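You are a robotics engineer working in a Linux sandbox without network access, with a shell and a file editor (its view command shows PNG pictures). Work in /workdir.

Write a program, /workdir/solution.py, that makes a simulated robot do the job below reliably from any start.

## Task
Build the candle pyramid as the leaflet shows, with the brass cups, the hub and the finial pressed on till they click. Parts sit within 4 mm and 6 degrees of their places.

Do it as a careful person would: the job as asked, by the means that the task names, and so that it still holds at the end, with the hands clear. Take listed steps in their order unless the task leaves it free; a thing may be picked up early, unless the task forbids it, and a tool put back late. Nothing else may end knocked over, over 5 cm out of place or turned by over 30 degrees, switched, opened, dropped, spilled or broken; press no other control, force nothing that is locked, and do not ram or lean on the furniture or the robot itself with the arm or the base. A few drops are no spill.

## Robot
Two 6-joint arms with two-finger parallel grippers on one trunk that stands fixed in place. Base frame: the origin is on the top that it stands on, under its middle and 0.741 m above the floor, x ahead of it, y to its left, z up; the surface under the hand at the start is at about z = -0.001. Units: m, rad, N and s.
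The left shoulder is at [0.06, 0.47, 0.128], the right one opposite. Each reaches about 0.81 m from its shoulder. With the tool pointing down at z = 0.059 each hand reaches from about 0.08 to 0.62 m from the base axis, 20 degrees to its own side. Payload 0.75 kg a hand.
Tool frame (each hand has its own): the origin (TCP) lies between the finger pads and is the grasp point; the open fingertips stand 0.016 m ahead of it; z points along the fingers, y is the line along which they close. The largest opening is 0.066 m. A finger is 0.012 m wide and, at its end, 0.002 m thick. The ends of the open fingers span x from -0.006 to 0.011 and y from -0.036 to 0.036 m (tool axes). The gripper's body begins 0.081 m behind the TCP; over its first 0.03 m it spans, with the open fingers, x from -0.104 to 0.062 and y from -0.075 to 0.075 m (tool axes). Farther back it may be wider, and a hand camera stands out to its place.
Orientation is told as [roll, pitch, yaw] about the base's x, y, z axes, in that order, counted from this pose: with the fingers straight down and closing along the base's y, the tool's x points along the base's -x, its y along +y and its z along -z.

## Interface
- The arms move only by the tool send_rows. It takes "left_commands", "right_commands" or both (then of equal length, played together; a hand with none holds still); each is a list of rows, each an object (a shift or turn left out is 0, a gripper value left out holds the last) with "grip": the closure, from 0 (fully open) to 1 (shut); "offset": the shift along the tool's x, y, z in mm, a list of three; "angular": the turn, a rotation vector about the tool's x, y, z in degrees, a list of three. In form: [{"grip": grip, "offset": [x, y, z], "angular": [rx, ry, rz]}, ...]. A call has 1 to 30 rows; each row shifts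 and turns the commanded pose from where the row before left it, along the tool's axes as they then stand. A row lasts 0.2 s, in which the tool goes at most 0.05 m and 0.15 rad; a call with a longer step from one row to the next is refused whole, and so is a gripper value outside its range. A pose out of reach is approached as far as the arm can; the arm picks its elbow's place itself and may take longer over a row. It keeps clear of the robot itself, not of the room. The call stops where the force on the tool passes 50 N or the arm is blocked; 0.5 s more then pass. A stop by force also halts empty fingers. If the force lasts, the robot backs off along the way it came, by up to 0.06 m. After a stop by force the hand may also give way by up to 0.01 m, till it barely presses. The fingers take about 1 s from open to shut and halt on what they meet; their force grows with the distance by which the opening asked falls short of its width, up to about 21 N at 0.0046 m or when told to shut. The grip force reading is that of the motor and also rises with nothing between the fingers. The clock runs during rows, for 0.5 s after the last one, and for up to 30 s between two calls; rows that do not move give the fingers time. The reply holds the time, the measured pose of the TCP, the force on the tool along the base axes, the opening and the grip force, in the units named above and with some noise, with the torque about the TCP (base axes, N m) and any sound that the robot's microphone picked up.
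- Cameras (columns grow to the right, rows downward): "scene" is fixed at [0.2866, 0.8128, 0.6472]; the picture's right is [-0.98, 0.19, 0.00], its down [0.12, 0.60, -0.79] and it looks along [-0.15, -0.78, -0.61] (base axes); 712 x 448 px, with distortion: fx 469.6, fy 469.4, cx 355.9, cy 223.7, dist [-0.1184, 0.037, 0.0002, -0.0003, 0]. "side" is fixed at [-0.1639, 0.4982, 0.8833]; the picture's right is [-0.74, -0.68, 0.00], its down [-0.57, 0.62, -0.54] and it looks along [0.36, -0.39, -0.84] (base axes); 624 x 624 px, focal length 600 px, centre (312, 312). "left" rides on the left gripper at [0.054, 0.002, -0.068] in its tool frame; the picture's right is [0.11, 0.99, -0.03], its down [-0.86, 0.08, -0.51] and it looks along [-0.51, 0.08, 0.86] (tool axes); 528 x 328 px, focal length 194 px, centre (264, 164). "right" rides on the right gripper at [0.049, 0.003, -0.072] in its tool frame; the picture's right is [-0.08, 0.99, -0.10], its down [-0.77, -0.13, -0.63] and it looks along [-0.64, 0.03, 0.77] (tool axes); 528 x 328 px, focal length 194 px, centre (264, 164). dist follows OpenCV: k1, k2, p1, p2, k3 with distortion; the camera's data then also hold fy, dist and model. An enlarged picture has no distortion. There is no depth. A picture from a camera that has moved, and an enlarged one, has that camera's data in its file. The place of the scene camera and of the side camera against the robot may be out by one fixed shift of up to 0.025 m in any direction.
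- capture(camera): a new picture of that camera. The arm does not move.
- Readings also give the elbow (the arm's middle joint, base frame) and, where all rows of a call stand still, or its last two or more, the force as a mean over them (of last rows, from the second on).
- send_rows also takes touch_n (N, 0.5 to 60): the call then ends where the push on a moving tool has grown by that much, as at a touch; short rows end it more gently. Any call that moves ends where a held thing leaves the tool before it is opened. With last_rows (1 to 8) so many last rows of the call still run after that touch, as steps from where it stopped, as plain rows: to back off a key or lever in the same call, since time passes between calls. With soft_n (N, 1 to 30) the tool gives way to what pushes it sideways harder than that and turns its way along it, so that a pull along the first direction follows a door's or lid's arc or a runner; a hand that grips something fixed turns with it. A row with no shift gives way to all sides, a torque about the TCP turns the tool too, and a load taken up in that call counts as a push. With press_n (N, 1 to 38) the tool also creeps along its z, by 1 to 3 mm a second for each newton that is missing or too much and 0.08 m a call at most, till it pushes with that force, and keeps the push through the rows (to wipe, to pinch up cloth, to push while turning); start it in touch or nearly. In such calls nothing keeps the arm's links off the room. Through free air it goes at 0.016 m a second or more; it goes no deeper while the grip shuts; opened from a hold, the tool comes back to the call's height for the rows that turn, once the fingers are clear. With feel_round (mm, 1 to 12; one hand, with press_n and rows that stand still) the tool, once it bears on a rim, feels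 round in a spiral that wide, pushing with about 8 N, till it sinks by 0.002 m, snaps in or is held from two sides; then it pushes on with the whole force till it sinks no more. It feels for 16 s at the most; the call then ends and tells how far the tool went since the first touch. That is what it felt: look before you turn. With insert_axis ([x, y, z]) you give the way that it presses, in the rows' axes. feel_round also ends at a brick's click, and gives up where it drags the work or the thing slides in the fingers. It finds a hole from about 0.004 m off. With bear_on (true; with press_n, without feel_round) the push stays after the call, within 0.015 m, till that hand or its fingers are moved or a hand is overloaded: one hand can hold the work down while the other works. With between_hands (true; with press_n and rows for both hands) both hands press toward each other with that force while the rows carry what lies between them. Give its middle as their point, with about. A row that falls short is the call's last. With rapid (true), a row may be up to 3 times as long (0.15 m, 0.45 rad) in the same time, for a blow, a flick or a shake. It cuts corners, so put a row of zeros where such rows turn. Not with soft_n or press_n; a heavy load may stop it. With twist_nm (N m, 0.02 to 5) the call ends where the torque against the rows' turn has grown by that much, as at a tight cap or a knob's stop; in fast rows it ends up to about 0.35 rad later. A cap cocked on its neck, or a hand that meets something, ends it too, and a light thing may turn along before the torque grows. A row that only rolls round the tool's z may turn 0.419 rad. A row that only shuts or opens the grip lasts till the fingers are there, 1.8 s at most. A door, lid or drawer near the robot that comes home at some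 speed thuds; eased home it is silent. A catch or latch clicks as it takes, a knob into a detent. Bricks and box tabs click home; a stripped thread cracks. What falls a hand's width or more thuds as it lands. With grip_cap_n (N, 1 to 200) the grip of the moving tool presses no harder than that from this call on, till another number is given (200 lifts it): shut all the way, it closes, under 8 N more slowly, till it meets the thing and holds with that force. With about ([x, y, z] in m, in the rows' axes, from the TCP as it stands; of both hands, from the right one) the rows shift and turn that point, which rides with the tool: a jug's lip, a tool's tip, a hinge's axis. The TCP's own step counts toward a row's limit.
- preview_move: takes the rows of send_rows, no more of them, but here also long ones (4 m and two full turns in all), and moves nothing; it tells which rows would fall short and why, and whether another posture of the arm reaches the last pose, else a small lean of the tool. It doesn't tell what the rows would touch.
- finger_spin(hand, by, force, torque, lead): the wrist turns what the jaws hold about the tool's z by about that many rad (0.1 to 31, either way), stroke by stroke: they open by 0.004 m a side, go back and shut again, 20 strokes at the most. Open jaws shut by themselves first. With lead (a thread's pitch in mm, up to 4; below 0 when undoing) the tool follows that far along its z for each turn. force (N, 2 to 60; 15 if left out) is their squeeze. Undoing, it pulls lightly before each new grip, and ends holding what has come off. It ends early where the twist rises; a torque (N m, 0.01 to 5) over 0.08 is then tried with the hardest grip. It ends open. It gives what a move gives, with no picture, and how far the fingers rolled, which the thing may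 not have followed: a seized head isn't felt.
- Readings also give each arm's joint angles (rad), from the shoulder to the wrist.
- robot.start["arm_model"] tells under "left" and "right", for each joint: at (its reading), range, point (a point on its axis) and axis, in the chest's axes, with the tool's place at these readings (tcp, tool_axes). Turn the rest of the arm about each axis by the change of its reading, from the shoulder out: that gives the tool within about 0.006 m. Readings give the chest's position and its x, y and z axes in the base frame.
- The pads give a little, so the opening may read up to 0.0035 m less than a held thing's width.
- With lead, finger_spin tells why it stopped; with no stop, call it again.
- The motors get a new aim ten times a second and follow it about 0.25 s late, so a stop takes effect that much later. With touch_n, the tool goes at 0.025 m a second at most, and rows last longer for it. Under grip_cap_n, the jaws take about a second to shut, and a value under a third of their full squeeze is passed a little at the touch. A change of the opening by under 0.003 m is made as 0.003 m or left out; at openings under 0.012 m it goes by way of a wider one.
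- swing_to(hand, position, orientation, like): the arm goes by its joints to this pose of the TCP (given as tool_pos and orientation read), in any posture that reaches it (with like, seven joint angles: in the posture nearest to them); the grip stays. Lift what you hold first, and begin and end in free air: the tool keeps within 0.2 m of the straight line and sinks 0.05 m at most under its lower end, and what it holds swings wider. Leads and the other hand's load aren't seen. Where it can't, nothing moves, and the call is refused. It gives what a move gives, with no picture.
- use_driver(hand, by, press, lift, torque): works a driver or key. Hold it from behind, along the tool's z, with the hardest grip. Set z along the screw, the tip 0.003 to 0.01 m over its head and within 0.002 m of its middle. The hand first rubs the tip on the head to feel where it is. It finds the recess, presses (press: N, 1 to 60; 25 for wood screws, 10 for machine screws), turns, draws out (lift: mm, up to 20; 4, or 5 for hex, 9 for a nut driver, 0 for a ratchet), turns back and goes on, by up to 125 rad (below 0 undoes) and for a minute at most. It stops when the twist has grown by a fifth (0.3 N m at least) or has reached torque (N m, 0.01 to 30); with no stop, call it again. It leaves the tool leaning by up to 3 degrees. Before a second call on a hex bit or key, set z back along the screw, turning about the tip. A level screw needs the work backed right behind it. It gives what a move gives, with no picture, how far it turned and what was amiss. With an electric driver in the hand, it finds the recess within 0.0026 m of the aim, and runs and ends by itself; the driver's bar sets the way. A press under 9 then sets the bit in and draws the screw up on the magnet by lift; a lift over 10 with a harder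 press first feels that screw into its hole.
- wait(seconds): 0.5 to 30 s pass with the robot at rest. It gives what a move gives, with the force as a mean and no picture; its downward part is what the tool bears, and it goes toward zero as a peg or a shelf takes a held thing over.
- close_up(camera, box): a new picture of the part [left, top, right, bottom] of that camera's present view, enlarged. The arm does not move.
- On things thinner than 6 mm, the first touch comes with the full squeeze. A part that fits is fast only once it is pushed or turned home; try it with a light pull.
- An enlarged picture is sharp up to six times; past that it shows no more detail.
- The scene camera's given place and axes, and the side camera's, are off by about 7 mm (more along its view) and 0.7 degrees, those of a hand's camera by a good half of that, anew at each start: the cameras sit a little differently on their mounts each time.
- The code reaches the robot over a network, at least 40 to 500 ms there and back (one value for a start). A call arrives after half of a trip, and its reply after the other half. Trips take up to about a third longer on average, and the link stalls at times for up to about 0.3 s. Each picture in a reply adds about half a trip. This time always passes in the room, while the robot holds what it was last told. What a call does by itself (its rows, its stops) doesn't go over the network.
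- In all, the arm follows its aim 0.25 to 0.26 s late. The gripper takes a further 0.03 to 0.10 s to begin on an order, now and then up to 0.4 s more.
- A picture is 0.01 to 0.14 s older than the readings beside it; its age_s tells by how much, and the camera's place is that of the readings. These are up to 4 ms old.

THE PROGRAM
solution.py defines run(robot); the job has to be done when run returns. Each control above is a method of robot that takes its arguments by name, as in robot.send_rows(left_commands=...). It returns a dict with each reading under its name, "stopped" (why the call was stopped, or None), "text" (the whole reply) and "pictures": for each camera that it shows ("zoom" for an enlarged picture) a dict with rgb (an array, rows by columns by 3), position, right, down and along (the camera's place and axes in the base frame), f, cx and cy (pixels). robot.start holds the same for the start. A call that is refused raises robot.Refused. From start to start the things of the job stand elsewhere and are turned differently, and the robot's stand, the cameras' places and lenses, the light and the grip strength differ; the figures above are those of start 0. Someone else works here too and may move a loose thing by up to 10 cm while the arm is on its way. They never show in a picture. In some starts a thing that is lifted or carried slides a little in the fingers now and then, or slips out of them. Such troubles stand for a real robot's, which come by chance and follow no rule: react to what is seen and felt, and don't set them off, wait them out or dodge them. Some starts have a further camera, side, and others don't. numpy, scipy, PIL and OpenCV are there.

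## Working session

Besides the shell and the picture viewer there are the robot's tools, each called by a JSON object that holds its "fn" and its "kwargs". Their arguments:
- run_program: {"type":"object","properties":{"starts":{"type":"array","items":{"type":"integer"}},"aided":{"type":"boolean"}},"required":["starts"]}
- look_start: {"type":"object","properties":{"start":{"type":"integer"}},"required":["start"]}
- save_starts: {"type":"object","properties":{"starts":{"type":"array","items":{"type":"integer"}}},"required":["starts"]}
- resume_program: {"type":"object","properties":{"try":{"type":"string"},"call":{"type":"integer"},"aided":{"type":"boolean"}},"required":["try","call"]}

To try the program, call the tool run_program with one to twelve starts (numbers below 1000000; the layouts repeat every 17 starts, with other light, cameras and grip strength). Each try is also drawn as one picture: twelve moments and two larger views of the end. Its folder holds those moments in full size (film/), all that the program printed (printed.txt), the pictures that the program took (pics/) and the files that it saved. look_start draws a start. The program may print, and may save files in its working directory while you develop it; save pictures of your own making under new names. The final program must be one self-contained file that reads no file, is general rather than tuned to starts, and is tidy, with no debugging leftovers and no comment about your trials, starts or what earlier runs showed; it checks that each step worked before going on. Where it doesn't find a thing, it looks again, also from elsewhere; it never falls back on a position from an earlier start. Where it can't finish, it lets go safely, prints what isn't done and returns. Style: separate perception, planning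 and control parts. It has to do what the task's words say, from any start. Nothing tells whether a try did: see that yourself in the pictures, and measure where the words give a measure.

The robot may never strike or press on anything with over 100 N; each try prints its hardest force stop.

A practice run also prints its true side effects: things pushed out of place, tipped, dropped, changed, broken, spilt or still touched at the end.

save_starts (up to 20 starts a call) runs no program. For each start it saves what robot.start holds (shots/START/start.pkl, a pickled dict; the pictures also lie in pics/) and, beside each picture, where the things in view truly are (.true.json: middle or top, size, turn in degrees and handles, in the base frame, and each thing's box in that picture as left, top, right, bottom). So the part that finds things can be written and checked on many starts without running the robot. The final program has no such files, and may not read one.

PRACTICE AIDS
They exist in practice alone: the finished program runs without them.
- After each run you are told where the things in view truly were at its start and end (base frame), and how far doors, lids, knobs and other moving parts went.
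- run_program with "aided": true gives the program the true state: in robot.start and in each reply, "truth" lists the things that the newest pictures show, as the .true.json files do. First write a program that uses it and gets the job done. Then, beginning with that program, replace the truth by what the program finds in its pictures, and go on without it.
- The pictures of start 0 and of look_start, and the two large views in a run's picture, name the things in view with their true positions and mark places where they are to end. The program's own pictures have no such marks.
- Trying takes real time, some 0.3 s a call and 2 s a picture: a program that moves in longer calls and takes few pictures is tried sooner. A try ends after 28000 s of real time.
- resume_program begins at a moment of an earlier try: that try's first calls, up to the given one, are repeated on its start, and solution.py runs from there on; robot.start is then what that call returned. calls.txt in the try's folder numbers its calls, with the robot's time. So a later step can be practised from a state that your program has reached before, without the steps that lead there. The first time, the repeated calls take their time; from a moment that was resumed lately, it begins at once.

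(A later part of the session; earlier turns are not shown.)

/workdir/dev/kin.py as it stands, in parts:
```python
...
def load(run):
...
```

```bash
cd /workdir && cat dev/fit0.py dev/calfit.py dev/pfit.py dev/pf1.py dev/pf2.py dev/lib.py
```

```text
# simple offline single-picture fitter
from lib import *
import kin, pickle
class Pic:
    def __init__(s,p):
        s.bgr=cv2.imread(p['file']);s.f=p['f'];s.c=np.array([p['cx']-.5,p['cy']-.5]);s.C=kin.cam_pose(p);s.file=p['file']
        L=np.log(cv2.GaussianBlur(s.bgr.astype('f4'),(0,0),.7)+25)
        s.L=cv2.GaussianBlur(s.bgr.astype('f4'),(0,0),.7)
        s.h,s.w=L.shape[:2]
        def opp(g):
            m=g.mean(2,keepdims=True);return m+2.5*(g-m)
        s.gx=opp(cv2.Sobel(L,-1,1,0)/8);s.gy=opp(cv2.Sobel(L,-1,0,1)/8)
    def maps(s):
        xx,xy,yy=(s.gx**2).mean(2),(s.gx*s.gy).mean(2),(s.gy**2).mean(2);M=[]
        for a in np.arange(12)*np.pi/12:
            c,n=np.cos(a),np.sin(a);al=c*c*xx+2*c*n*xy+n*n*yy;g=np.maximum(al-4*(xx+yy-al),0);M.append((g/(g+.05**2)).astype('f4'))
        return M
    def proj(s,P): return P[:,:2]/P[:,2:]*s.f+s.c
def edges(pic,shape,T,k,hide=None,sp=3):
    eye=inverse(T)[:3,3]/k
    P,N,kind,col=shape.edges(eye,sp/pic.f)
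    Q=apply(T,P*k);n=unit((N@T[:3,:3].T)[:,:2]);u=pic.proj(Q)
    ok=(Q[:,2]>.02)&(u[:,0]>3)&(u[:,1]>3)&(u[:,0]<pic.w-4)&(u[:,1]<pic.h-4)
    if hide is not None: ok&=~hide(Q)
    return P[ok],Q[ok],u[ok],n[ok],kind[ok]
def coarse(pic,shape,T,k,hide=None,rng=30,step=2,rolls=np.arange(-6,7,1.5)):
    M=np.array([np.pad(cv2.dilate(m,np.ones((step+1,step+1))),rng+60,constant_values=.2) for m in pic.maps()]);best=(-1,)
    g=np.arange(-rng,rng+1,step);dx,dy=[a.ravel() for a in np.meshgrid(g,g)]
    P,Q,u,n,kind=edges(pic,shape,T,k,hide,4)
    if len(P)<10: return T,0
    c=unit(Q.mean(0));b=np.round(np.arctan2(n[:,1],n[:,0])/np.pi*12).astype(int)%12
    e1=unit(np.cross(c,[0,1,0]));e2=np.cross(c,e1)
    for roll in rolls:
      for sc in(.96,1,1.04):
        Rs=Rotation.from_rotvec((dx[:,None]*e1+dy[:,None]*e2)/pic.f+c*roll*DEG).as_matrix()
        d=Q.mean(0)*(sc-1)
        X=np.einsum('sij,nj->sni',Rs,Q+d);U=np.round(X[...,:2]/X[...,2:]*pic.f+pic.c+rng+60).astype(int)
        S=M[b[None],np.clip(U[...,1],0,M.shape[1]-1),np.clip(U[...,0],0,M.shape[2]-1)].mean(1);i=S.argmax()
        if S[i]>best[0]: best=(S[i],kin.pose(Rs[i])@shift(*d)@T)
    return best[1],best[0]
def measure(pic,u,n,L):
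    t=np.arange(-L-1.5,L+1.51,.5);X=u[:,None]+t[None,:,None]*n[:,None];tn=n[:,::-1]*[1,-1]
    V=sum(cv2.remap(pic.L,(X+a*tn[:,None]).astype('f4'),None,cv2.INTER_CUBIC,borderMode=cv2.BORDER_REPLICATE) for a in(-1,0,1))/3
    G=(V[:,2:]-V[:,:-2]);t=t[1:-1]
    Gn=G/(V.mean(1,keepdims=True)+25);m=Gn.mean(2,keepdims=True);E=np.sqrt(((m+2.5*(Gn-m))**2).mean(2))
    pk=(E[:,1:-1]>=E[:,:-2])&(E[:,1:-1]>E[:,2:]);S=np.where(pk,(E**2/(E**2+.05**2)*E**.25)[:,1:-1],0)*np.exp(-.5*(t[1:-1]/L*1.3)**2)
    i=S.argmax(1)+1;r=np.arange(len(u));a,b,c=E[r,i-1],E[r,i],E[r,i+1]
    d=t[i]+.5*np.clip(.5*(a-c)/(a-2*b+c-1e-9),-1,1);w=np.where(S.max(1)>0,b**2/(b**2+.03**2),0)
    return d,w
def jac(pic,Q,n):
    g=np.c_[n,-(n*Q[:,:2]).sum(1)/Q[:,2]]*(pic.f/Q[:,2:]);return np.c_[g,np.cross(Q,g)]
def fine(pic,shape,T,k,hide=None,Ls=(6,5,4,3,2,2,1.5)):
    for L in Ls:
        P,Q,u,n,kind=edges(pic,shape,T,k,hide,2)
        if len(P)<10: return T,0,None
        d,w=measure(pic,u,n,L);J=jac(pic,Q,n);x=np.zeros(6)
        for it in range(5):
            W=w/(1+((d-J@x)/(L/4))**2)**2;H=J.T@(W[:,None]*J);x=np.linalg.solve(H+np.diag([1e4]*3+[1e2]*3),J.T@(W*d))
        T=nudge(x)@T
    return T,W.mean(),H
def draw(pic,items,z=2,hide=None):
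    im=cv2.resize(pic.bgr,None,fx=z,fy=z,interpolation=cv2.INTER_CUBIC)
    for shape,T,k in items:
        P,Q,u,n,kind=edges(pic,shape,T,k,hide)
        for p,kk in zip(u,kind): cv2.circle(im,tuple(((p+.5)*z*16-8).astype(int)),14,[(255,255,0),(255,0,255),(0,255,255)][kk],-1,cv2.LINE_AA,4)
    return im
def mkbase(a=105,h=16,rp=60,rc=56.2,dp=5.3,dc=4.3,pin=2.5):
    R=a/np.cos(np.pi/8);an=np.pi/8+np.arange(8)*np.pi/4
    return Shape([Block([(R*np.cos(t),R*np.sin(t),z) for t in an for z in(-h,0)],0,1.5),Turned([(pin,0),(pin,47),(pin-1,48)],0)],
      [round_hole(x,0,0,dp) for x in(-rp,rp)]+[round_hole(x,y,0,dc) for x in(-rc,rc) for y in(-rc,rc)])
FING=Shape([Block([(x,sg*y,z) for z,xs,ys in((16,(-6,6),(32,36)),(-50,(-28,28),(38,62)),(-75,(-18,18),(38,62))) for x in xs for y in ys],0) for sg in(1,-1)])
def finger_hide(Ctool,m=5): return lambda Q:FING.hides(apply(Ctool,Q)*1000,Ctool[:3,3]*1000,m)
if __name__=='__main__':
    import sys,sheet
    B=mkbase()
    for run in sys.argv[1:]:
        L=kin.load('../runs/'+run);tb=L[0][2]['truth'][0];k=tb['size'][0]/210
        W=shift(*tb['centre'][:2],tb['foot_top_z'][0]+16*k)@turn_z(tb['yaw']*DEG);out=[];ims=[];prev={}
        for n,kw,r in L:
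            if 'left_tool_pos' in r: last=r
            if n=='note': cmd=kw['cmd']
            if n=='capture':
                h=kw['camera'];pic=Pic(r['pictures'][h]);tool=kin.rd_pose(last,h);hide=finger_hide(inverse(tool)@pic.C)
                if last[h+'_finger_gap']<.06: continue
                T,s0=coarse(pic,B,inverse(pic.C)@W,k,hide);T,q,H=fine(pic,B,T,k,hide)
                D=twist_of(inverse(tool)@W@inverse(T)@inverse(pic.C)@tool)
                out.append(dict(h=h,tool=tool,C=pic.C,T=T,q=q,H=H,W=W,k=k,cmd=cmd,p=r['pictures'][h],rd=last))
                ims.append(draw(pic,[(B,T,k)],1,hide))
                if len(out)%8==0: print(h,'%.2f %.2f'%(s0,q),D[:3]*1000,D[3:]/DEG)
        pickle.dump(out,open(f'fit_{run}.pkl','wb'));sheet.sheet(ims[::10][:9],'../view/a.png',3)
        print(np.round([o['q'] for o in out],2))
from lib import *
import kin,pickle,sys
from scipy.optimize import least_squares
def grav(h,q):
    F=kin.frames(h,q)
    ms=[(1,F[1]@[0.02,0,.2,1],.8),(2,F[2]@[0,0,.1,1],.32),(3,F[3]@[0,0,.05,1],.41),(4,F[4]@[0,0,.045,1],.115),(5,F[5]@[-.012,0,-.095,1],.6)]
    ax=[F[0][:3,2],F[1][:3,1],F[2][:3,1],F[3][:3,2],F[4][:3,1],F[5][:3,2]]
    return np.array([sum(np.cross(c[:3]-F[j][:3,3],[0,0,-9.81*m])@ax[j] for l,c,m in ms if l>=j) for j in range(6)])
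TERMS=dict(off=6,cam=6,base=6,comp=6,gain=6,back=6,gsign=6,scale=1)
PR=dict(off=[.1]*6,cam=[.005]*3+[.01]*3,base=[.0005]*3+[1e-5,1e-5,.01],comp=[.02]*6,gain=[.02]*6,back=[.01]*6,gsign=[.01]*6,scale=[.003])
def fit(D,h,terms,verbose=True):
    for d in D:
        d['qq']=kin.ik(h,d['tool']);d['g']=grav(h,d['qq']);d['L']=np.linalg.cholesky(d['H']+1e-6*np.eye(6)).T;d['e']=kin.ik(h,d['cmd'])-d['qq']
    em=np.median([d['e'] for d in D],0);em=(np.percentile([d['e'] for d in D],15,0)+np.percentile([d['e'] for d in D],85,0))/2
    M=nudge(np.mean([twist_of(inverse(d['tool'])@d['C']) for d in D],0));qm=np.mean([d['qq'] for d in D],0)
    for d in D: d['qq']=kin.ik(h,d['C']@inverse(M))
    def unp(x):
        p={k:np.zeros(n) for k,n in TERMS.items()};i=0
        for t in terms:p[t]=x[i:i+TERMS[t]];i+=TERMS[t]
        return p
    def errs(x):
        p=unp(x);E=[]
        for d in D:
            q=d['qq']+p['off']+p['comp']*d['g']+p['gain']*(d['qq']-qm)+p['back']*np.tanh((d['e']-em)/.003)+p['gsign']*np.tanh(d['g']/.03)
            C=kin.fk(h,q)@M@nudge(p['cam']);T=inverse(C)@d['W']@nudge(p['base']);T[:3,3]*=1+p['scale'];E.append(twist_of(T@inverse(d['T'])))
        return np.array(E)
    pr=np.concatenate([PR[t] for t in terms])
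    f=lambda x:np.r_[np.concatenate([d['L']@e/3 for d,e in zip(D,errs(x))]),x/pr]
    s=least_squares(f,np.zeros(len(pr)),x_scale=pr,loss='soft_l1',f_scale=2,max_nfev=15)
    E=errs(s.x);P=np.array([apply(nudge(e),d['T'][:3,3])-d['T'][:3,3] for d,e in zip(D,E)])
    print(h,terms,'cost %.0f'%s.cost,'base pos err mm',1.48*np.median(abs(P),0)*1000,'deg',1.48*np.median(abs(E[:,3:]),0)/DEG)
    if verbose:
        for t in terms: print('    ',t,unp(s.x)[t])
    return unp(s.x),M
if __name__=='__main__':
  for run,h in(('005_start2','left'),('006_start0','left'),('006_start0','right'),('006_start3','left'),('006_start3','right')):
    D=[d for d in pickle.load(open(f'fit_{run}.pkl','rb')) if d['h']==h and d['q']>.5]
    fit(D,h,['off','cam','base','scale'],0);fit(D,h,['off','cam','base','scale','comp'],0);fit(D,h,['off','cam','base','scale','comp','gain','back','gsign'])
from fit0 import *
from cal0 import CAL
import sheet
from scipy.optimize import least_squares
from scipy.spatial import cKDTree
K0=.2029/210
def tool(r,h): return np.array(CAL[h][2])@kin.fk(h,kin.ik(h,kin.rd_pose(r,h))+CAL[h][0])
def shots(run):
    L=kin.load('../runs/'+run);S={}
    for n,kw,r in L:
        if 'left_tool_pos' in r: last=r
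        if n in('close_up','capture'):
            p=list(r['pictures'].values())[0];h=kw['camera']
            S[int(p['file'].split('/')[-1].split('_')[0])]=(p,h,last)
    return S
def getpic(S,i):
    p,h,r=S[i];pic=Pic(p);pic.r=r;pic.hand=h
    if h in CAL: pic.C=tool(r,h)@np.array(CAL[h][1])
    return pic
def fingers(gap): return Shape([Block([(x,sg*(y+gap/2),z) for z,xs,ys in((16,(-4,9),(0,2)),(-50,(-26,26),(5,24))) for x in xs for y in ys],0) for sg in(1,-1)])
def hider(pic):
    Fs=[(fingers(pic.r[h+'_finger_gap']*1000),inverse(tool(pic.r,h))@pic.C) for h in CAL]
    return lambda Q:np.any([F.hides(apply(X,Q)*1000,X[:3,3]*1000,.5) for F,X in Fs],0)
def pfit(build,P0,pics,Ws,sig={},jit=(1e-3,.01),com=(.01,.1),rng=40,rounds=(6,4,2.5,2),z=1.3,cols=3,out='../view/a.png',k=K0,rolls=np.arange(-6,7,3.)):
    names=list(P0);p=np.array([P0[n] for n in names],float);p0=p.copy();s=np.array([sig.get(n,1.) for n in names])
    sh=build(**P0);H=[hider(pic) for pic in pics];Ts=[]
    for pic,W,h in zip(pics,Ws,H):
        T=inverse(pic.C)@W
        if rng: T,_=coarse(pic,sh,T,k,h,rng,2,rolls)
        Ts.append(T)
    N=len(pics);c=np.zeros(6)
    for L in rounds:
      for rep in range(2):
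        sh=build(**dict(zip(names,p)));alt=[build(**dict(zip(names,p+.1*e))) for e in np.eye(len(p))]
        rows=[];ds=[];ws=[]
        for i,(pic,T,h) in enumerate(zip(pics,Ts,H)):
            P,Q,u,n,kind=edges(pic,sh,T,k,h,2);d,w=measure(pic,u,n,L);J=np.zeros((len(u),6*N+6+len(p)));J[:,6*i:6*i+6]=jac(pic,Q,n)@adjoint(T)
            for j,a in enumerate(alt):
                P2,Q2,u2,n2,_=edges(pic,a,T,k,None,.3);dd,m=cKDTree(np.c_[P2,3*n2]).query(np.c_[P,3*n]);J[:,6*N+6+j]=np.where(dd<1.3,((u2[m]-u)*unit(n+n2[m])).sum(1)/.1,0)
            rows.append(J);ds.append(d);ws.append(w)
        J=np.vstack(rows);d=np.concatenate(ds);w=np.concatenate(ws)/4;x=np.zeros(J.shape[1])
        A=np.zeros((6*N+6+len(p),J.shape[1]));b=np.zeros(len(A));js=np.repeat(jit,3)
        for i,(pic,T,W) in enumerate(zip(pics,Ts,Ws)):
            A[6*i:6*i+6,6*i:6*i+6]=np.diag(1/js);A[6*i:6*i+6,6*N:6*N+6]=-np.diag(1/js);b[6*i:6*i+6]=-twist_of(inverse(W)@pic.C@T)/js
        A[6*N:6*N+6,6*N:6*N+6]=np.diag(1/np.repeat(com,3));A[6*N+6:,6*N+6:]=np.diag(1/s);b[6*N+6:]=(p0-p)/s
        for it in range(6):
            W_=w/(1+((d-J@x)/(L/3))**2)**2;x=np.linalg.solve(J.T@(W_[:,None]*J)+A.T@A,J.T@(W_*d)+A.T@b)
        Ts=[T@nudge(x[6*i:6*i+6]) for i,T in enumerate(Ts)];p=p+x[6*N+6:]
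    print({n:round(float(v),2) for n,v in zip(names,p)},'common',x[6*N:6*N+6]*np.repeat([1000,57.3],3),'q',round(W_.mean()*4,2))
    sh=build(**dict(zip(names,p)));ims=[draw(pic,[(sh,T,k)],z,h) for pic,T,h in zip(pics,Ts,H)]
    if out: sheet.sheet(ims,out,cols)
    return ims,[pic.C@T for pic,T in zip(pics,Ts)]
from pfit import *
S=shots('011_start0')
def vane(pg=3,tip=2,ch=1.5,z0=13,z1=26,x0=-5,x1=34,w=5,b0=8,b1=22,b2=14,xa=33,xb=80,xc=92,t=1.5,zc=18,pitch=30):
    B=shift(0,0,zc)@turn_x(pitch*DEG)
    return Shape([Block([(x*r,y*r,z) for r,z in((tip,0),(pg,ch),(pg,z0)) for x in(-1,1) for y in(-1,1)],0),box((x0,x1),(-w,w),(z0,z1),0),
      Block(apply(B,np.array([(x,s*y,z) for x,y in((xa,b0),(xb,b1),(xc,b2)) for s in(-1,1) for z in(-t,t)])),0)])
def hub(R=26.5,h=18,r=2.7,top=35,rh=18.5,a=3.2,bore=3.3):
    return Shape([Turned([(R,0),(R,h),(r,h),(r,top-1),(r-.7,top)],0)],[square_hole(turn_z(i*60*DEG)@shift(rh,0,h),a) for i in range(6)]+[round_hole(0,0,0,bore,-1)])
def fin(r0=8.5,z1=14,r2=6,z2=17.5,r3=9,z3=24,r4=7.6,z4=31,z5=45,bore=4.6):
    return Shape([Turned([(r0,0),(r0,z1),(r2,z2),(r3,z3),(r4,z4),(.1,z5)],0,step=.6)],[round_hole(0,0,0,bore,-1)])
import inspect
def D(f): return {k:v.default for k,v in inspect.signature(f).parameters.items()}
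F=turn_y(np.pi)
if __name__=='__main__':
    ims=[]
    pics=[getpic(S,i) for i in(109,111,113,116,118)];ims+=pfit(vane,D(vane),pics,[tool(p.r,'right')@F@shift(-.009,0,-.034) for p in pics],rounds=(9,6,4,2.5,2),z=1)[0]
    pics=[getpic(S,i) for i in(70,72,77,80)];ims+=pfit(hub,D(hub),pics,[tool(p.r,'right')@F@shift(-.0025,0,-.021) for p in pics],z=1)[0][::2]
    pics=[getpic(S,i) for i in(155,157,159,161,164)];ims+=pfit(fin,D(fin),pics,[tool(p.r,'right')@shift(-.01,0,.011)@turn_y(np.pi/2-.1) for p in pics],rounds=(9,6,4,2.5,2),z=1)[0]
    sheet.sheet(ims,'../view/a.png',4)
from pf1 import *
from cal0 import HUB
S10=shots('010_start0');S9=shots('009_start0')
def tt(R=42,h=8,c=8.3,z1=60,c2=6,z2=64,r=3,top=145,bore=4):
    return Shape([Turned([(R,0),(R,h-1),(R-1,h)],0),Turned([(c,h),(c,z1),(c2,z2)],0),Turned([(r,z2),(r,top-1),(r-1,top)],0)],[round_hole(0,0,0,bore,-1)])
def cup(R=15,w=9.8,top=27,bore=8.2,floor=13,fl=13):
    return Shape([Turned([(2.9,0),(4,1.5),(4,9),(11,9),(R,12),(R,fl),(w,fl),(w,top)],0,step=.6)],[round_hole(0,0,top,bore)])
def beam(L=73,w=11,h=12,x=60,r=5.5,c=4.3):
    return Shape([box((-L,L),(-w,w),(0,h),0)],[round_hole(-x,0,h,r),round_hole(x,0,h,r),round_hole(0,0,h,c)])
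def ltray(x0=-92,x1=150,y=125,h=18.6,dy=58,xc=-62,rc=4.5,rk=8,xp=115,yp=87):
    return Shape([box((x0,x1),(-y,y),(-h,0),0)],[round_hole(x,dy*i,0,r) for x,r in((0,rk),(xc,rc)) for i in(-1.5,-.5,.5,1.5)])
def rtray(x0=-210,x1=80,y=113,h=16,a0=-66,a1=66,b=26,t=19):
    return Shape([box((x0,x1),(-y,y),(-h,0),0),box((a0,a1),(-b,b),(0,t),0)])
ims=[]
pics=[getpic(S,i) for i in(109,111,113,116,118)];P=D(vane);P.update(z0=12,z1=25,b0=9,b1=21,b2=16,xa=32)
ims+=pfit(vane,P,pics,[tool(p.r,'right')@F@shift(-.0137,0,-.033)@turn_y(.125) for p in pics],rounds=(4,2.5,2),z=1,rng=8,rolls=[0],sig=dict(t=.02))[0][:2]
pics=[getpic(S,i) for i in(198,200,202,205,207)];ims+=pfit(tt,D(tt),pics,[tool(p.r,'left')@F@shift(-.0025,0,-.143) for p in pics],z=1)[0][:1]
pics=[getpic(S10,8)];ims+=pfit(cup,D(cup),pics,[shift(.237,.413,.008)],z=1,com=(.001,.01),sig=dict(R=.01,fl=.01))[0]
pics=[getpic(S,i) for i in(23,25)];ims+=pfit(beam,D(beam),pics,[shift(.207,-.161,-.001)@turn_z(85*DEG)]*2,z=1,com=(.002,.01),sig=dict(L=.01))[0][1:]
pics=[getpic(S,30),getpic(S10,169)];P=D(hub);P.update(R=27,r=3,top=36)
ims+=pfit(hub,P,pics,[shift(HUB[0],HUB[1],.016)@turn_z(20*DEG)]*2,z=1,com=(.003,.2),sig=dict(R=.01),rolls=np.arange(-12,13,3.))[0][:1]
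pics=[getpic(S,i) for i in(35,38,42)];ims+=pfit(ltray,D(ltray),pics,[shift(.3015,.332,.017)@turn_z(3*DEG)]*3,z=1,com=(.001,.01),rng=0,rounds=(20,12,8,5,3,2),sig=dict(x0=9,x1=9,y=9))[0]
pics=[getpic(S,i) for i in(5,7,11,15,20)];ims+=pfit(rtray,D(rtray),pics,[shift(.4467,-.1887,.016)@turn_z(1.2*DEG)]*5,z=1,com=(.001,.01),rng=0,rounds=(20,12,8,5,3,2),sig=dict(x0=9,x1=9,y=9,a0=5,a1=5,b=3,t=3))[0][::2]
sheet.sheet(ims,'../view/a.png',4)
import glob
for _f in sorted(glob.glob('/workdir/src/*.py')): exec(compile(open(_f).read(),_f,'exec'))
np.set_printoptions(precision=4,suppress=True,linewidth=200)
```

```bash
cd /workdir && cat dev/leaf.py dev/exp6.py dev/cal0.py dev/mkcal.py; ls shots/0 shots/0/pics runs/011_start0; cat shots/0/pics/000_scene.true.json | head -c 3000
```

```text
from pfit import *
import json,glob
ims=[]
for s in range(17):
    st=pickle.load(open(f'../shots/{s}/start.pkl','rb'));T=json.load(open(glob.glob(f'../shots/{s}/pics/*scene.true.json')[0]));T=T if isinstance(T,list) else T['things'];b=T[0];best=None
    for c in('scene','side'):
        if c not in st['pictures']: continue
        p=st['pictures'][c];K=np.array([[p['f'],0,p['cx']-.5],[0,p.get('fy',p['f']),p['cy']-.5],[0,0,1]]);im=p['rgb'][...,::-1].copy()
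        if 'dist' in p: im=cv2.undistort(im,K,np.array(p['dist']))
        C=kin.cam_pose(p);u=K@apply(inverse(C),np.array([b['centre'][0]+.19,b['centre'][1],.1]));u=(u[:2]/u[2]).astype(int)
        if not(5<u[0]<im.shape[1]-5 and 5<u[1]<im.shape[0]-5): continue
        g=im.min(2);th=np.percentile(g[u[1]-5:u[1]+6,u[0]-5:u[0]+6],90)*.86
        for k in cv2.findContours(cv2.morphologyEx((g>th).astype('u1'),cv2.MORPH_CLOSE,np.ones((3,3))),cv2.RETR_EXTERNAL,cv2.CHAIN_APPROX_NONE)[0]:
            if cv2.pointPolygonTest(k,(float(u[0]),float(u[1])),False)>0:
                q=cv2.approxPolyN(cv2.convexHull(k),4).reshape(4,2).astype(float);fill=cv2.contourArea(k)/cv2.contourArea(q.astype('f4'))
                ok=fill>.93 and q.min()>2 and q[:,0].max()<im.shape[1]-3 and q[:,1].max()<im.shape[0]-3
                sc=cv2.contourArea(k)*(1 if ok else .01)
                if best is None or sc>best[0]: best=sc,q,im,K,C,ok
    if best is None: continue
    _,q,im,K,C,ok=best;d=np.c_[q,np.ones(4)]@np.linalg.inv(K).T@C[:3,:3].T;n=np.array([-.9,0,.43]);X=C[:3,3]+d*((np.array([b['centre'][0]+.19,b['centre'][1],.1])-C[:3,3])@n/(d@n))[:,None]
    o=np.argsort(X[:,2]);lo=o[:2][np.argsort(-X[o[:2],1])];hi=o[2:][np.argsort(-X[o[2:],1])];q=q[[hi[0],hi[1],lo[1],lo[0]]]
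    ims.append(cv2.warpPerspective(im,cv2.getPerspectiveTransform(q.astype('f4'),np.float32([[0,0],[330,0],[330,250],[0,250]])),(330,250),flags=cv2.INTER_CUBIC))
    def f(x):
        W=shift(x[0],x[1],b['foot_top_z'][0]+.003)@turn_z(x[2])@turn_y(x[3]);Q=apply(inverse(C)@W,np.array([[0,x[4]/2,x[5]],[0,-x[4]/2,x[5]],[0,-x[4]/2,0],[0,x[4]/2,0]]))@K.T;return (Q[:,:2]/Q[:,2:]-q).ravel()
    x=least_squares(f,[.5,0,0,.4,.3,.2]).x
    print(s,ok,'k %.3f'%(b['size'][0]/.21),'pos',x[:2].round(3),'rel',(x[:2]-b['centre'][:2]).round(3),'yaw,lean',(x[2:4]/DEG).round(),'size',x[4:].round(3),[((inverse(kin.rd_pose(st,h))@kin.cam_pose(st['pictures'][h]))[:3,2:]*[1,1000]).T.round(1).tolist() for h in CAL][0])
sheet.sheet(ims,'../view/a.png',6)
def run(robot):
    robot=Log(robot)
    A={h:CArm(robot,h,*CAL[h]) for h in('left','right')};L,Rr=A['left'],A['right']
    def home(a): a.go(pose(R0,[0.3,.4 if a is L else -.4,.28]));a.swing(a.cmd)
    for h,sg in(('right',-1),('left',1)):
        A[h].swing(pose(R0,[0.3,sg*0.4,0.28]))
    def view(a,eye,P,z,tag):
        T=a.look(np.array(eye),np.array(P))
        if T is None: print('no view',tag);return
        robot.note(dict(tag=tag,h=a.h));a.go(T);a.zoom(np.array(P),z)
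    for eye in([.40,-.2,.3],[.25,-.2,.26],[.42,-.4,.26],[.40,-.04,.26],[.28,-.36,.27]): view(Rr,eye,[.42,-.19,.03],1.7,'rtray')
    for eye in([.2,-.16,.27],[.2,-.3,.26],[.34,-.2,.26]): view(Rr,eye,[.207,-.161,.005],3,'beam')
    for eye in([.3,-.2,.26],[.15,-.2,.25]): view(Rr,eye,HUB,6,'hub')
    home(Rr)
    for eye in([.33,.33,.3],[.2,.2,.27],[.35,.5,.28]): view(L,eye,[.33,.33,.03],1.5,'ltray')
    view(L,[.25,.15,.3],[.6,.08,.1],1.2,'leaflet');view(L,[.45,.45,.28],[.6,.08,.1],1.2,'leaflet')
    home(L)
    def show(a,b,name,G,below,z,g0=.3,lift=.28,dx=0,cz=.26,dist=.2):
        sg=1 if a.h=='left' else -1;print(name)
        a.go(pose(G[:3,:3],[G[0,3],G[1,3],.26]),grip=0);a.swing(a.cmd);a.lin(pose(p=[0,0,.05])@G)
        a.grip(g0);a.settle(pose(p=[0,0,.04])@G);a.lin(G,.005);a.settle(G,.001)
        a.grip(1)
        a.lin(pose(p=[0,0,.05])@G,.005);a.lin(pose(G[:3,:3],[G[0,3],G[1,3],lift]),.03)
        robot.note(dict(tag=name+' show',h=b.h))
        c=np.array([.25,sg*.13,cz]);S=pose(rz(-sg*np.pi/2)@R0,c)@pose(p=[-dx,0,-below]);a.go(S)
        b.go(b.look(c+[0,-sg*dist,0.0],c))
        for Rm in(np.eye(3),rz(sg*np.pi/2),rz(sg*2.4),rx(-sg*.8)@rz(sg*1.2),rx(-sg*.7)):
            T=pose(p=c)@pose(Rm)@pose(p=-c)@S;q=a.ik(T)
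            if q is None or abs(q[5])>2.95 or q[4]>2.15: print('skip');continue
            a.go(T);b.zoom((a.T()@[dx,0,below,1])[:3],z)
        home(b)
        a.go(pose(G[:3,:3],[G[0,3],G[1,3],lift]))
        if a.last[a.h+'_finger_gap']<.002: return
        a.lin(pose(p=[0,0,.02])@G);a.settle(pose(p=[0,0,.018])@G);r=a.lin(G,.003,touch_n=8)
        a.grip(g0);a.lin(pose(G[:3,:3],[G[0,3],G[1,3],.26]))
    show(Rr,L,'hub',pose(R0,[HUB[0]+.0025,HUB[1],.037]),.012,4,0)
    show(Rr,L,'vane',pose(rz(np.radians(91))@R0,[.3945,-.160,.054]),.017,3.3,.5,dx=-.03)
    show(Rr,L,'finial',pose(rz(FIN[2])@R0,[FIN[0]+.01,FIN[1]+.002,.0185]),.012,6,.3)
    home(Rr)
    show(L,Rr,'turntable',pose(rz(-.6)@R0,[.382,.3655,.16]),.12,2.5,.6,.33,cz=.22)
    # stiffness
    L.grip(1)
    for P,Rm in(([.17,.06],R0),([.17,.06],rz(-1.3)@ry(-.55)@R0),([.17,.06],rz(.27)@ry(.5)@R0),([.25,.56],R0)):
        G=pose(Rm,[*P,-.001])@pose(p=[0,0,-.016]);L.go(pose(p=[0,0,.25])@G);L.lin(pose(p=[0,0,.01])@G,.02);L.settle(pose(p=[0,0,.008])@G)
        robot.note(dict(tag='press',h='left'))
        for dz in(.004,0,-.003,-.006,-.009,-.012,-.016,-.02,-.025,-.03):
            r=L.qs([L.ik(pose(p=[0,0,dz])@G)]*3);print(dz,((L.T()-G)[:3,3]*1000).round(1),r.get('left_mean force'),((ik('left',L.cmd)+L.off-L.q())*1000).round(0))
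            if r['stopped'] or np.linalg.norm(r['left_contact_force'])>22: break
        L.lin(pose(p=[0,0,.25])@G,.02)
    # cup click
    G=pose(R0,[.2395,.413,.039]);a=L
    a.go(pose(G[:3,:3],[G[0,3],G[1,3],.26]),grip=.3);a.swing(a.cmd);a.lin(pose(p=[0,0,.05])@G);a.settle(pose(p=[0,0,.04])@G);a.lin(G,.005);a.settle(G,.0007);a.grip(1);a.lin(pose(p=[0,0,.22])@G)
    k=.2029/210;H=np.array([.394,.059,0])+rz(np.radians(122))@[56.2*k,56.2*k,0];G=pose(R0,[H[0]+.0025,H[1],.037])
    a.go(pose(p=[0,0,.22])@G);a.lin(pose(p=[0,0,.016])@G);a.settle(pose(p=[0,0,.015])@G,.0005);a.zoom(H+[0,0,.02],3)
    for dz in(.012,.009,.006,.003,0,-.003,-.006,-.009,-.012,-.016,-.02,-.025):
        r=L.qs([L.ik(pose(p=[0,0,dz])@G)]*3);print(dz,((L.T()-G)[:3,3]*1000).round(1),r.get('left_mean force'),{k:v for k,v in r.items() if not k.startswith(('left','right','chest','text','pictures'))})
        if r['stopped'] or np.linalg.norm(r['left_contact_force'])>28: break
    a.zoom(H+[0,0,.02],3);L.qs([L.ik(G)]*2);a.grip(.3);a.lin(pose(p=[0,0,.06])@G);a.zoom(H+[0,0,.02],3)
CAL={'left': ([-0.018484426700829445, 0.006187994424261307, 0.0070454922703802846, 0.0559701702374187, 0.03500507401386511, 0.02336974036979131], [[0.1129540368133628, -0.8526255463402073, -0.5101676815475756, 0.05303409813265075], [0.9930678779727016, 0.08007062387702166, 0.08605164106941941, 0.0019025065694986676], [-0.03252038293687705, -0.5163510171579093, 0.855759342206459, -0.06266538640661262], [0.0, 0.0, 0.0, 1.0]], [[0.999954615129628, 2.0743539785897774e-05, -0.009527184823596864, 0.009843966369639134], [-8.11525513107594e-05, 0.99997989644663, -0.006340356208488978, -0.001406341614242669], [0.009526861771897028, 0.0063408416075995885, 0.9999345141720464, -0.004281247032063049], [0.0, 0.0, 0.0, 1.0]]), 'right': ([6.029034620544222e-05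, 0.0007344619175338515, 0.002188315465216477, -0.0039096070249960806, -0.005720369474714224, 0.03834538154160113], [[-0.08038780214716006, -0.7712279988078207, -0.6314627266282886, 0.048630524833348586], [0.9919407978257448, -0.12414217822716238, 0.025341136395981984, 0.0016809273060321873], [-0.0979349522630882, -0.6243365225901006, 0.7749920333044252, -0.07557813844534296], [0.0, 0.0, 0.0, 1.0]], [[0.9999997494114536, 7.926846306492967e-06, -0.0007078941976763714, -0.0008368252488018535], [-4.801982265642741e-06, 0.9999902573511595, 0.004414202045971491, 0.0005117150757737929], [0.0007079222916129717, -0.004414197540527635, 0.9999900068031191, -0.0013851147648591584], [0.0, 0.0, 0.0, 1.0]])}
HUB=[0.32474258083201524, -0.21189227975631866, 0.032999999999999974]
FIN=[0.26645727319718804, -0.33461199098655875, 0.19427375049981857]
from calfit import *
import json
CAL={}
PR['base']=[.03]*3+[.02,.02,.003]
for h in('left','right'):
    D=[d for d in pickle.load(open('fit_006_start0.pkl','rb')) if d['h']==h and d['q']>.5]
    p,M=fit(D,h,['off','cam','base','scale']);CAL[h]=(p['off'].tolist(),(M@nudge(p['cam'])).tolist(),(D[0]['W']@inverse(nudge(p['base']))@inverse(D[0]['W'])).tolist())
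s=pickle.load(open('../shots/0/start.pkl','rb'));p=s['pictures']['right'];C=np.array(CAL['right'][2])@kin.fk('right',kin.ik('right',kin.rd_pose(s,'right'))+CAL['right'][0])@np.array(CAL['right'][1])
def bp(u,v,z):
    d=C[:3,:3]@[(u-263.5)/p['f'],(v-163.5)/p['f'],1];return C[:3,3]+d*(z-C[2,3])/d[2]
im=p['rgb'].astype(int);m=(im[...,0]-im[...,2]>50);v,u=np.nonzero(m[35:90,170:225]);hub=bp((u.min()+u.max())/2+170,(v.min()+v.max())/2+35,.033)
m=(im[...,0]-im[...,1]>50);v,u=np.nonzero(m[:60,60:130]);P=np.array([bp(a+60,b,.006) for a,b in zip(u,v)]);c=P.mean(0);d=np.linalg.svd(P-c)[2][0]
fin=[c[0],c[1],np.arctan(d[1]/d[0])];print(hub,fin)
open('cal0.py','w').write(f'CAL={CAL}\nHUB={hub.tolist()}\nFIN={[float(x) for x in fin]}\n')
runs/011_start0:
calls.txt
film
film.png
log.pkl
pics
printed.txt
solution.py

shots/0:
pics
start.pkl

shots/0/pics:
000_left.json
000_left.png
000_left.true.json
000_right.json
000_right.png
000_right.true.json
000_scene.json
000_scene.png
000_scene.true.json
000_side.json
000_side.png
000_side.true.json
{"time_s": 0.0, "things": [{"name": "pyramid base", "centre": [0.394, 0.059, 0.03], "size": [0.203, 0.203, 0.062], "yaw": 122.0, "tilt": 0, "foot_top_z": [-0.001, 0.061], "box": [177, 219, 285, 291]}, {"name": "turntable", "centre": [0.38, 0.367, 0.087], "size": [0.081, 0.081, 0.14], "yaw": 88.0, "tilt": 0, "foot_top_z": [0.017, 0.157], "box": [211, 312, 265, 397]}, {"name": "turned pillar", "centre": [0.408, 0.422, 0.072], "size": [0.015, 0.015, 0.134], "yaw": -36.0, "tilt": 0, "foot_top_z": [0.005, 0.139], "box": [196, 354, 223, 412]}, {"name": "turned pillar", "centre": [0.417, 0.254, 0.072], "size": [0.015, 0.015, 0.134], "yaw": 3.0, "tilt": 0, "foot_top_z": [0.005, 0.139], "box": [198, 269, 221, 326]}, {"name": "cross beam", "centre": [0.207,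 -0.161, 0.005], "size": [0.141, 0.021, 0.012], "yaw": 85.0, "tilt": 0, "foot_top_z": [-0.001, 0.011], "box": [306, 171, 316, 206]}, {"name": "slim red candle", "centre": [0.297, 0.416, 0.04], "size": [0.014, 0.014, 0.073], "yaw": 99.0, "tilt": 0, "foot_top_z": [0.004, 0.077], "box": [287, 369, 298, 398]}, {"name": "slim red candle", "centre": [0.3, 0.36, 0.04], "size": [0.014, 0.014, 0.073], "yaw": 123.0, "tilt": 0, "foot_top_z": [0.004, 0.077], "box": [281, 338, 293, 368]}, {"name": "slim red candle", "centre": [0.303, 0.304, 0.04], "size": [0.014, 0.014, 0.073], "yaw": -135.0, "tilt": 0, "foot_top_z": [0.004, 0.077], "box": [277, 311, 288, 339]}, {"name": "slim red candle", "centre": [0.306, 0.248, 0.04], "size": [0.014, 0.014, 0.073], "yaw": -129.0, "tilt": 0, "foot_top_z": [0.004, 0.077], "box": [274, 287, 284, 315]}, {"name": "wooden vane", "centre": [0.394, -0.13, 0.035], "size": [0.094, 0.037, 0.029], "yaw": 91.0, "tilt": 4, "foot_top_z": [0.017, 0.052], "box": [224, 178, 240, 205]}, {"name": "wooden vane", "centre": [0.397, -0.25, 0.035], "size": [0.094, 0.037, 0.029], "yaw": -89.0, "tilt": 4, "foot_top_z": [0.017, 0.052], "box": [225, 156, 236, 176]}, {"name": "wooden vane", "centre": [0.445, -0.129, 0.035], "size": [0.094, 0.037, 0.029], "yaw": 91.0, "tilt": 4, "foot_top_z": [0.017, 0.052], "box": [202, 179, 217, 209]}, {"name": "wooden vane", "centre": [0.448, -0.248, 0.035], "size": [0.094, 0.037, 0.029], "yaw": -89.0, "tilt": 4, "foot_top_z": [0.017, 0.052], "box": [204, 157, 221, 179]}, {"name": "wooden vane", "centre": [0.497, -0.128, 0.035], "size": [0.094, 0.037, 0.029], "yaw": 91.0, "tilt": 4, "foot_top_z": [0.017, 0.052], "box": [180, 182, 194, 212]}, {"name": "wooden vane", "centre": [0.499, -0.247, 0.035], "size": [0.094, 0.037, 0.029], "yaw": -89.0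, "tilt": 4, "foot_top_z": [0.017, 0.052], "box": [185, 160, 200, 181]}, {"name": "brass candle cup", "centre": [0.237, 0.413, 0.021], "size": [0.029, 0.029, 0.026], "yaw": -44.0, "tilt": 0, "foot_top_z": [0.008, 0.034], "box": [323, 374, 343, 393]}]}
```

View /workdir/start0/pics/000_scene.png

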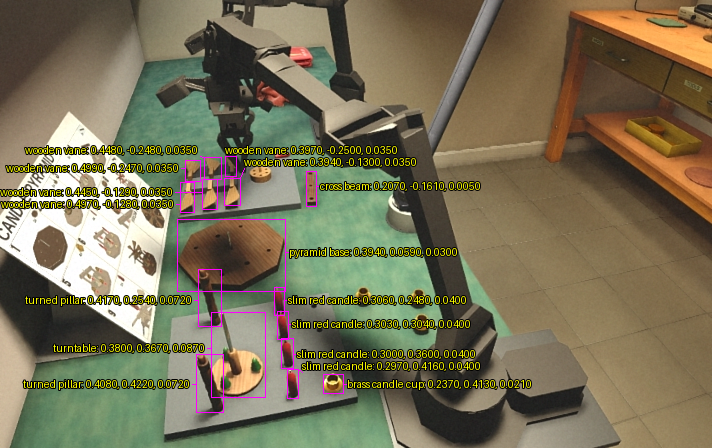

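```bash
cd /workdir && cat dev/sheet.py && python dev/sheet.py view/a.png 2 1.5 runs/011_start0/pics/046_* runs/011_start0/pics/050_* && python - <<'E'
import json,glob,numpy as np
for s in range(17):
    T={}
    for f in glob.glob(f'shots/{s}/pics/*.true.json'):
        for t in json.load(open(f))['things']: T[(t['name'],tuple(t['centre']))]=t
    T=list(T.values());b=[t for t in T if 'base' in t['name']][0];k=b['size'][0]/.21
    C=np.array([t['centre'][:2] for t in T if 'slim' in t['name']])
    c=C.mean(0);d=np.linalg.svd(C-c)[2][0];d*=np.sign(d[1]);R=np.array([[d[1],-d[0]],d])
    rel=lambda n:[((np.array(t['centre'][:2])-c)@R.T/k*1000).round().astype(int).tolist() for t in T if n in t['name']]
    V=np.array([t['centre'][:2] for t in T if 'vane' in t['name']])
    print(s,'k%.2f'%k,'base',b['centre'][:2],int(b['yaw']),'Lt',c.round(2),int(np.degrees(np.arctan2(-d[0],d[1]))),'tt',rel('turntable'),'pil',rel('pillar'),'V',len(V),V.mean(0).round(2),[int(t['yaw']) for t in T if 'vane' in t['name']][:1])
E
```

```text
import sys, cv2, numpy as np
def sheet(files, out, cols=3, scale=1.0):
    ims=[cv2.imread(f) if isinstance(f,str) else f for f in files]
    ims=[cv2.resize(i,None,fx=scale,fy=scale,interpolation=cv2.INTER_AREA if scale<1 else cv2.INTER_CUBIC) for i in ims]
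    h=max(i.shape[0] for i in ims); w=max(i.shape[1] for i in ims)
    rows=(len(ims)+cols-1)//cols
    S=np.zeros((rows*h,cols*w,3),np.uint8)
    for k,i in enumerate(ims):
        S[k//cols*h:k//cols*h+i.shape[0],k%cols*w:k%cols*w+i.shape[1]]=i
        if isinstance(files[k],str):
            cv2.putText(S,files[k][-28:],(k%cols*w+3,k//cols*h+12),0,0.4,(0,255,255),1)
    cv2.imwrite(out,S)
if __name__=='__main__':
    sheet(sys.argv[4:],sys.argv[1],int(sys.argv[2]),float(sys.argv[3]))Traceback (most recent call last):
  File "/workdir/dev/sheet.py", line 14, in <module>
    sheet(sys.argv[4:],sys.argv[1],int(sys.argv[2]),float(sys.argv[3]))
    ~~~~~^^^^^^^^^^^^^^^^^^^^^^^^^^^^^^^^^^^^^^^^^^^^^^^^^^^^^^^^^^^^^^
  File "/workdir/dev/sheet.py", line 4, in sheet
    ims=[cv2.resize(i,None,fx=scale,fy=scale,interpolation=cv2.INTER_AREA if scale<1 else cv2.INTER_CUBIC) for i in ims]
         ~~~~~~~~~~^^^^^^^^^^^^^^^^^^^^^^^^^^^^^^^^^^^^^^^^^^^^^^^^^^^^^^^^^^^^^^^^^^^^^^^^^^^^^^^^^^^^^^^
cv2.error: OpenCV(4.12.0) /io/opencv/modules/imgproc/src/resize.cpp:4208: error: (-215:Assertion failed) !ssize.empty() in function 'resize'
```

View /workdir/view/a.png

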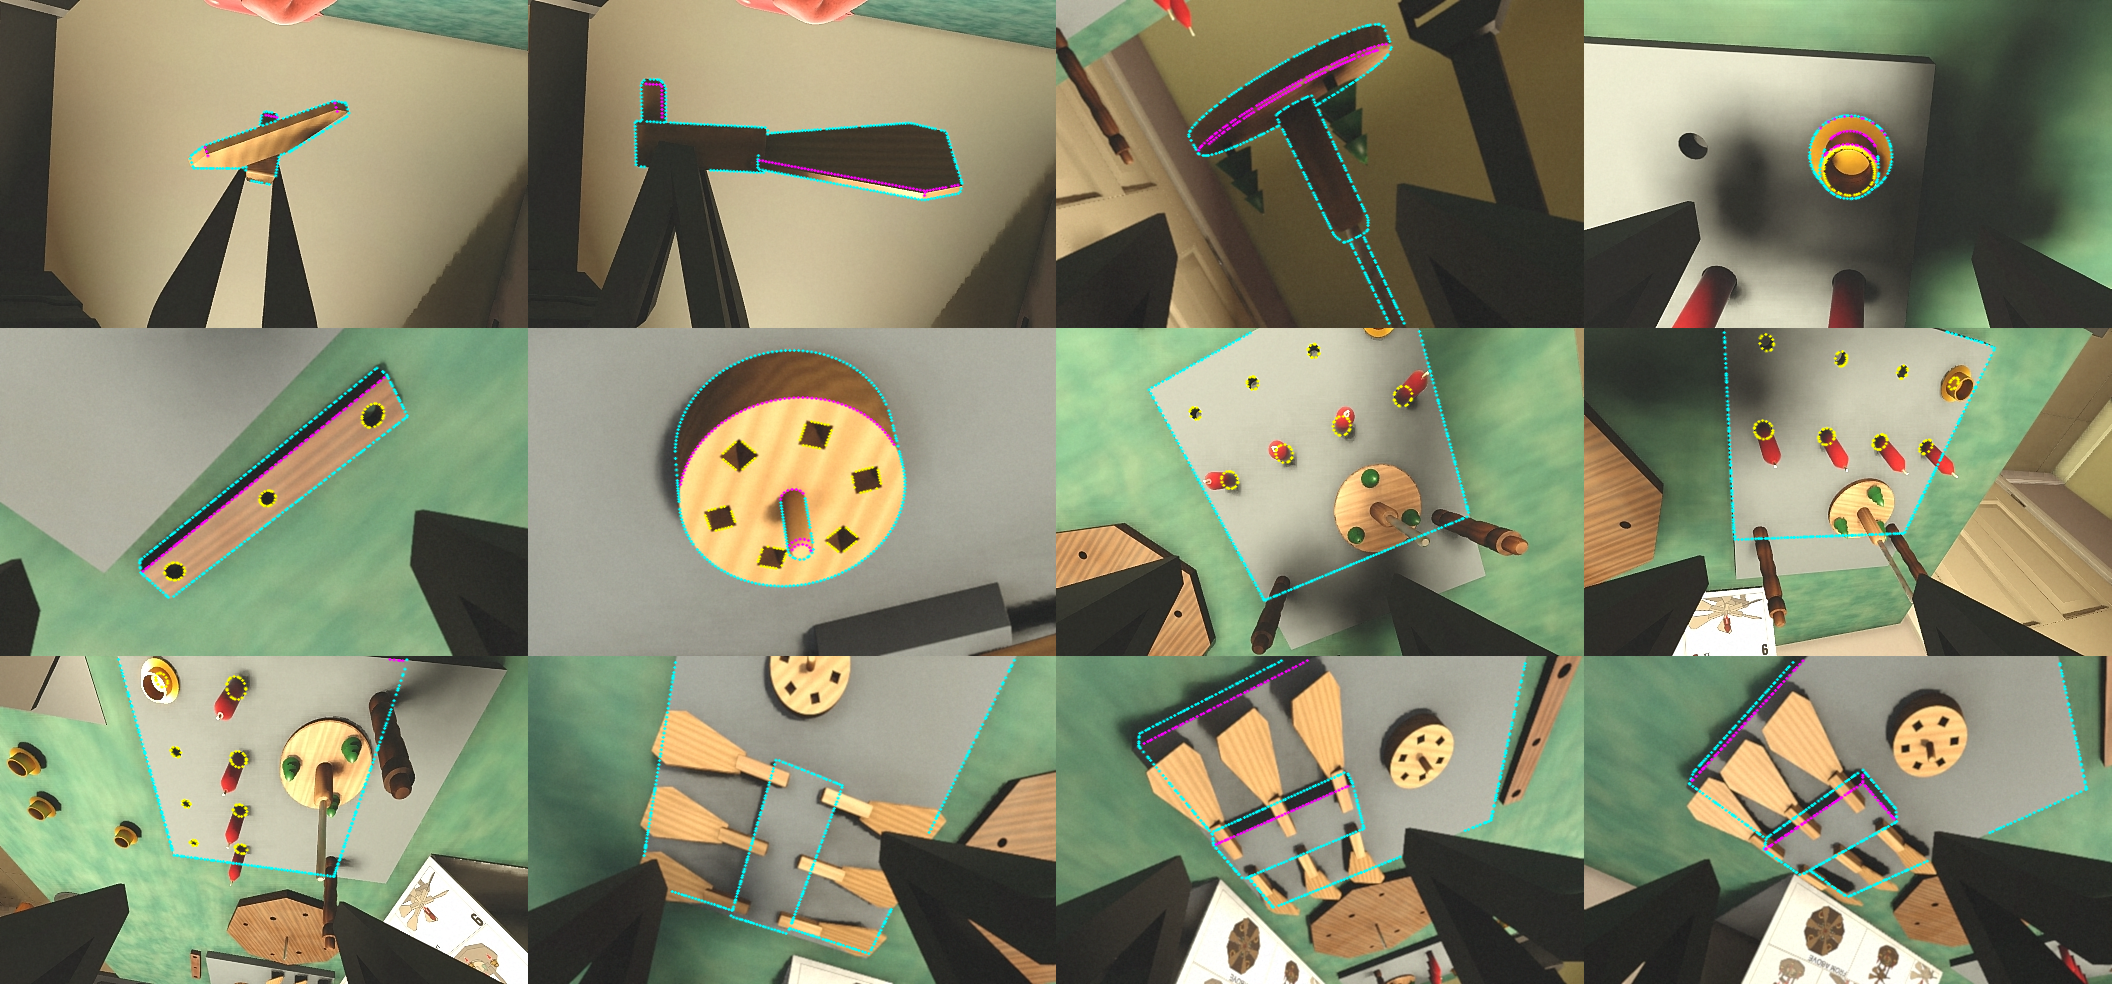

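```bash
cd /workdir && ls runs/011_start0/pics | head -30 | tr '\n' ' '; python - <<'E'
import json,glob,numpy as np
for s in range(17):
    T={}
    for f in glob.glob(f'shots/{s}/pics/*.true.json'):
        for t in json.load(open(f))['things']: T[(t['name'],tuple(t['centre']))]=t
    T=list(T.values());b=[t for t in T if 'base' in t['name']][0];k=b['size'][0]/.21
    C=np.array([t['centre'][:2] for t in T if 'slim' in t['name']])
    c=C.mean(0);d=np.linalg.svd(C-c)[2][0];d*=np.sign(d[1]);R=np.array([[d[1],-d[0]],d])
    rel=lambda n:[((np.array(t['centre'][:2])-c)@R.T/k*1000).round().astype(int).tolist() for t in T if n in t['name']]
    V=np.array([t['centre'][:2] for t in T if 'vane' in t['name']])
    print(s,'k%.2f'%k,'base',b['centre'][:2],int(b['yaw']),'Lt',c.round(2),int(np.degrees(np.arctan2(-d[0],d[1]))),'tt',rel('turntable'),'pil',rel('pillar'),'V',len(V),V.mean(0).round(2),[int(t['yaw']) for t in T if 'vane' in t['name']][:1])
E
python dev/sheet.py view/a.png 3 0.85 $(for s in 1 2 4 5 7 8 10 13 15; do echo shots/$s/pics/*_scene.png; done)
```

```text
000_left.json 000_left.png 000_right.json 000_right.png 000_scene.json 000_scene.png 000_side.json 000_side.png 005_zoom.json 005_zoom.png 007_zoom.json 007_zoom.png 011_zoom.json 011_zoom.png 015_zoom.json 015_zoom.png 020_zoom.json 020_zoom.png 023_zoom.json 023_zoom.png 025_zoom.json 025_zoom.png 030_zoom.json 030_zoom.png 035_zoom.json 035_zoom.png 038_zoom.json 038_zoom.png 042_zoom.json 042_zoom.png 0 k0.97 base [0.394, 0.059] 122 Lt [0.3  0.33] 3 tt [[83, 32]] pil [[115, 87], [115, -87]] V 6 [ 0.45 -0.19] [91]
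1 k1.05 base [0.333, 0.013] -97 Lt [0.29 0.28] -2 tt [[112, 22]] pil [[115, 88], [115, -87]] V 6 [ 0.39 -0.25] [88]
2 k1.07 base [0.288, 0.028] -100 Lt [0.27 0.3 ] -6 tt [[110, 13]] pil [[115, 87], [116, -86]] V 6 [ 0.36 -0.25] [93]
3 k0.96 base [0.268, 0.0] -93 Lt [0.3  0.26] -1 tt [[69, 22]] pil [[115, 87], [115, -87]] V 6 [ 0.31 -0.29] [80]
4 k0.92 base [0.371, 0.094] -70 Lt [0.36 0.35] -9 tt [[102, 19]] pil [[115, 88], [115, -86]] V 6 [ 0.4  -0.18] [89]
5 k1.06 base [0.297, 0.053] -88 Lt [0.28 0.29] 2 tt [[88, 28]] pil [[115, 87], [114, -87]] V 6 [ 0.41 -0.2 ] [92]
6 k1.01 base [0.386, 0.055] -76 Lt [0.27 0.32] 0 tt [[114, -10]] pil [[115, 87], [115, -87]] V 6 [ 0.47 -0.18] [103]
7 k1.00 base [0.287, 0.011] -114 Lt [0.29 0.26] -10 tt [[114, 19]] pil [[115, 87], [115, -87]] V 6 [ 0.3  -0.24] [88]
8 k0.99 base [0.356, -0.033] -91 Lt [0.32 0.26] -1 tt [[147, -15]] pil [[116, 87], [115, -88]] V 6 [ 0.35 -0.29] [81]
9 k0.93 base [0.329, 0.044] -103 Lt [0.36 0.31] -13 tt [[150, 18]] pil [[115, 87], [115, -86]] V 6 [ 0.38 -0.22] [78]
10 k0.99 base [0.405, 0.039] 75 Lt [0.36 0.3 ] -8 tt [[99, -12]] pil [[116, 87], [115, -88]] V 6 [ 0.34 -0.22] [90]
11 k1.02 base [0.317, 0.024] -84 Lt [0.34 0.29] -8 tt [[90, -24]] pil [[115, 87], [115, -87]] V 6 [ 0.37 -0.26] [88]
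12 k0.99 base [0.36, -0.004] 49 Lt [0.33 0.27] -12 tt [[69, 11]] pil [[115, 87], [115, -86]] V 6 [ 0.34 -0.29] [71]
13 k0.95 base [0.242, 0.026] -166 Lt [0.27 0.27] -8 tt [[134, -6]] pil [[115, 87], [115, -88]] V 6 [ 0.37 -0.25] [80]
14 k0.96 base [0.245, 0.039] -98 Lt [0.28 0.29] -7 tt [[126, -25]] pil [[115, 88], [115, -87]] V 6 [ 0.29 -0.19] [97]
15 k0.95 base [0.37, 0.036] -109 Lt [0.36 0.28] 5 tt [[121, 7]] pil [[115, 86], [114, -86]] V 6 [ 0.41 -0.26] [83]
16 k1.06 base [0.228, 0.04] 104 Lt [0.28 0.3 ] 2 tt [[108, -10]] pil [[115, 88], [115, -87]] V 6 [ 0.42 -0.21] [92]
```

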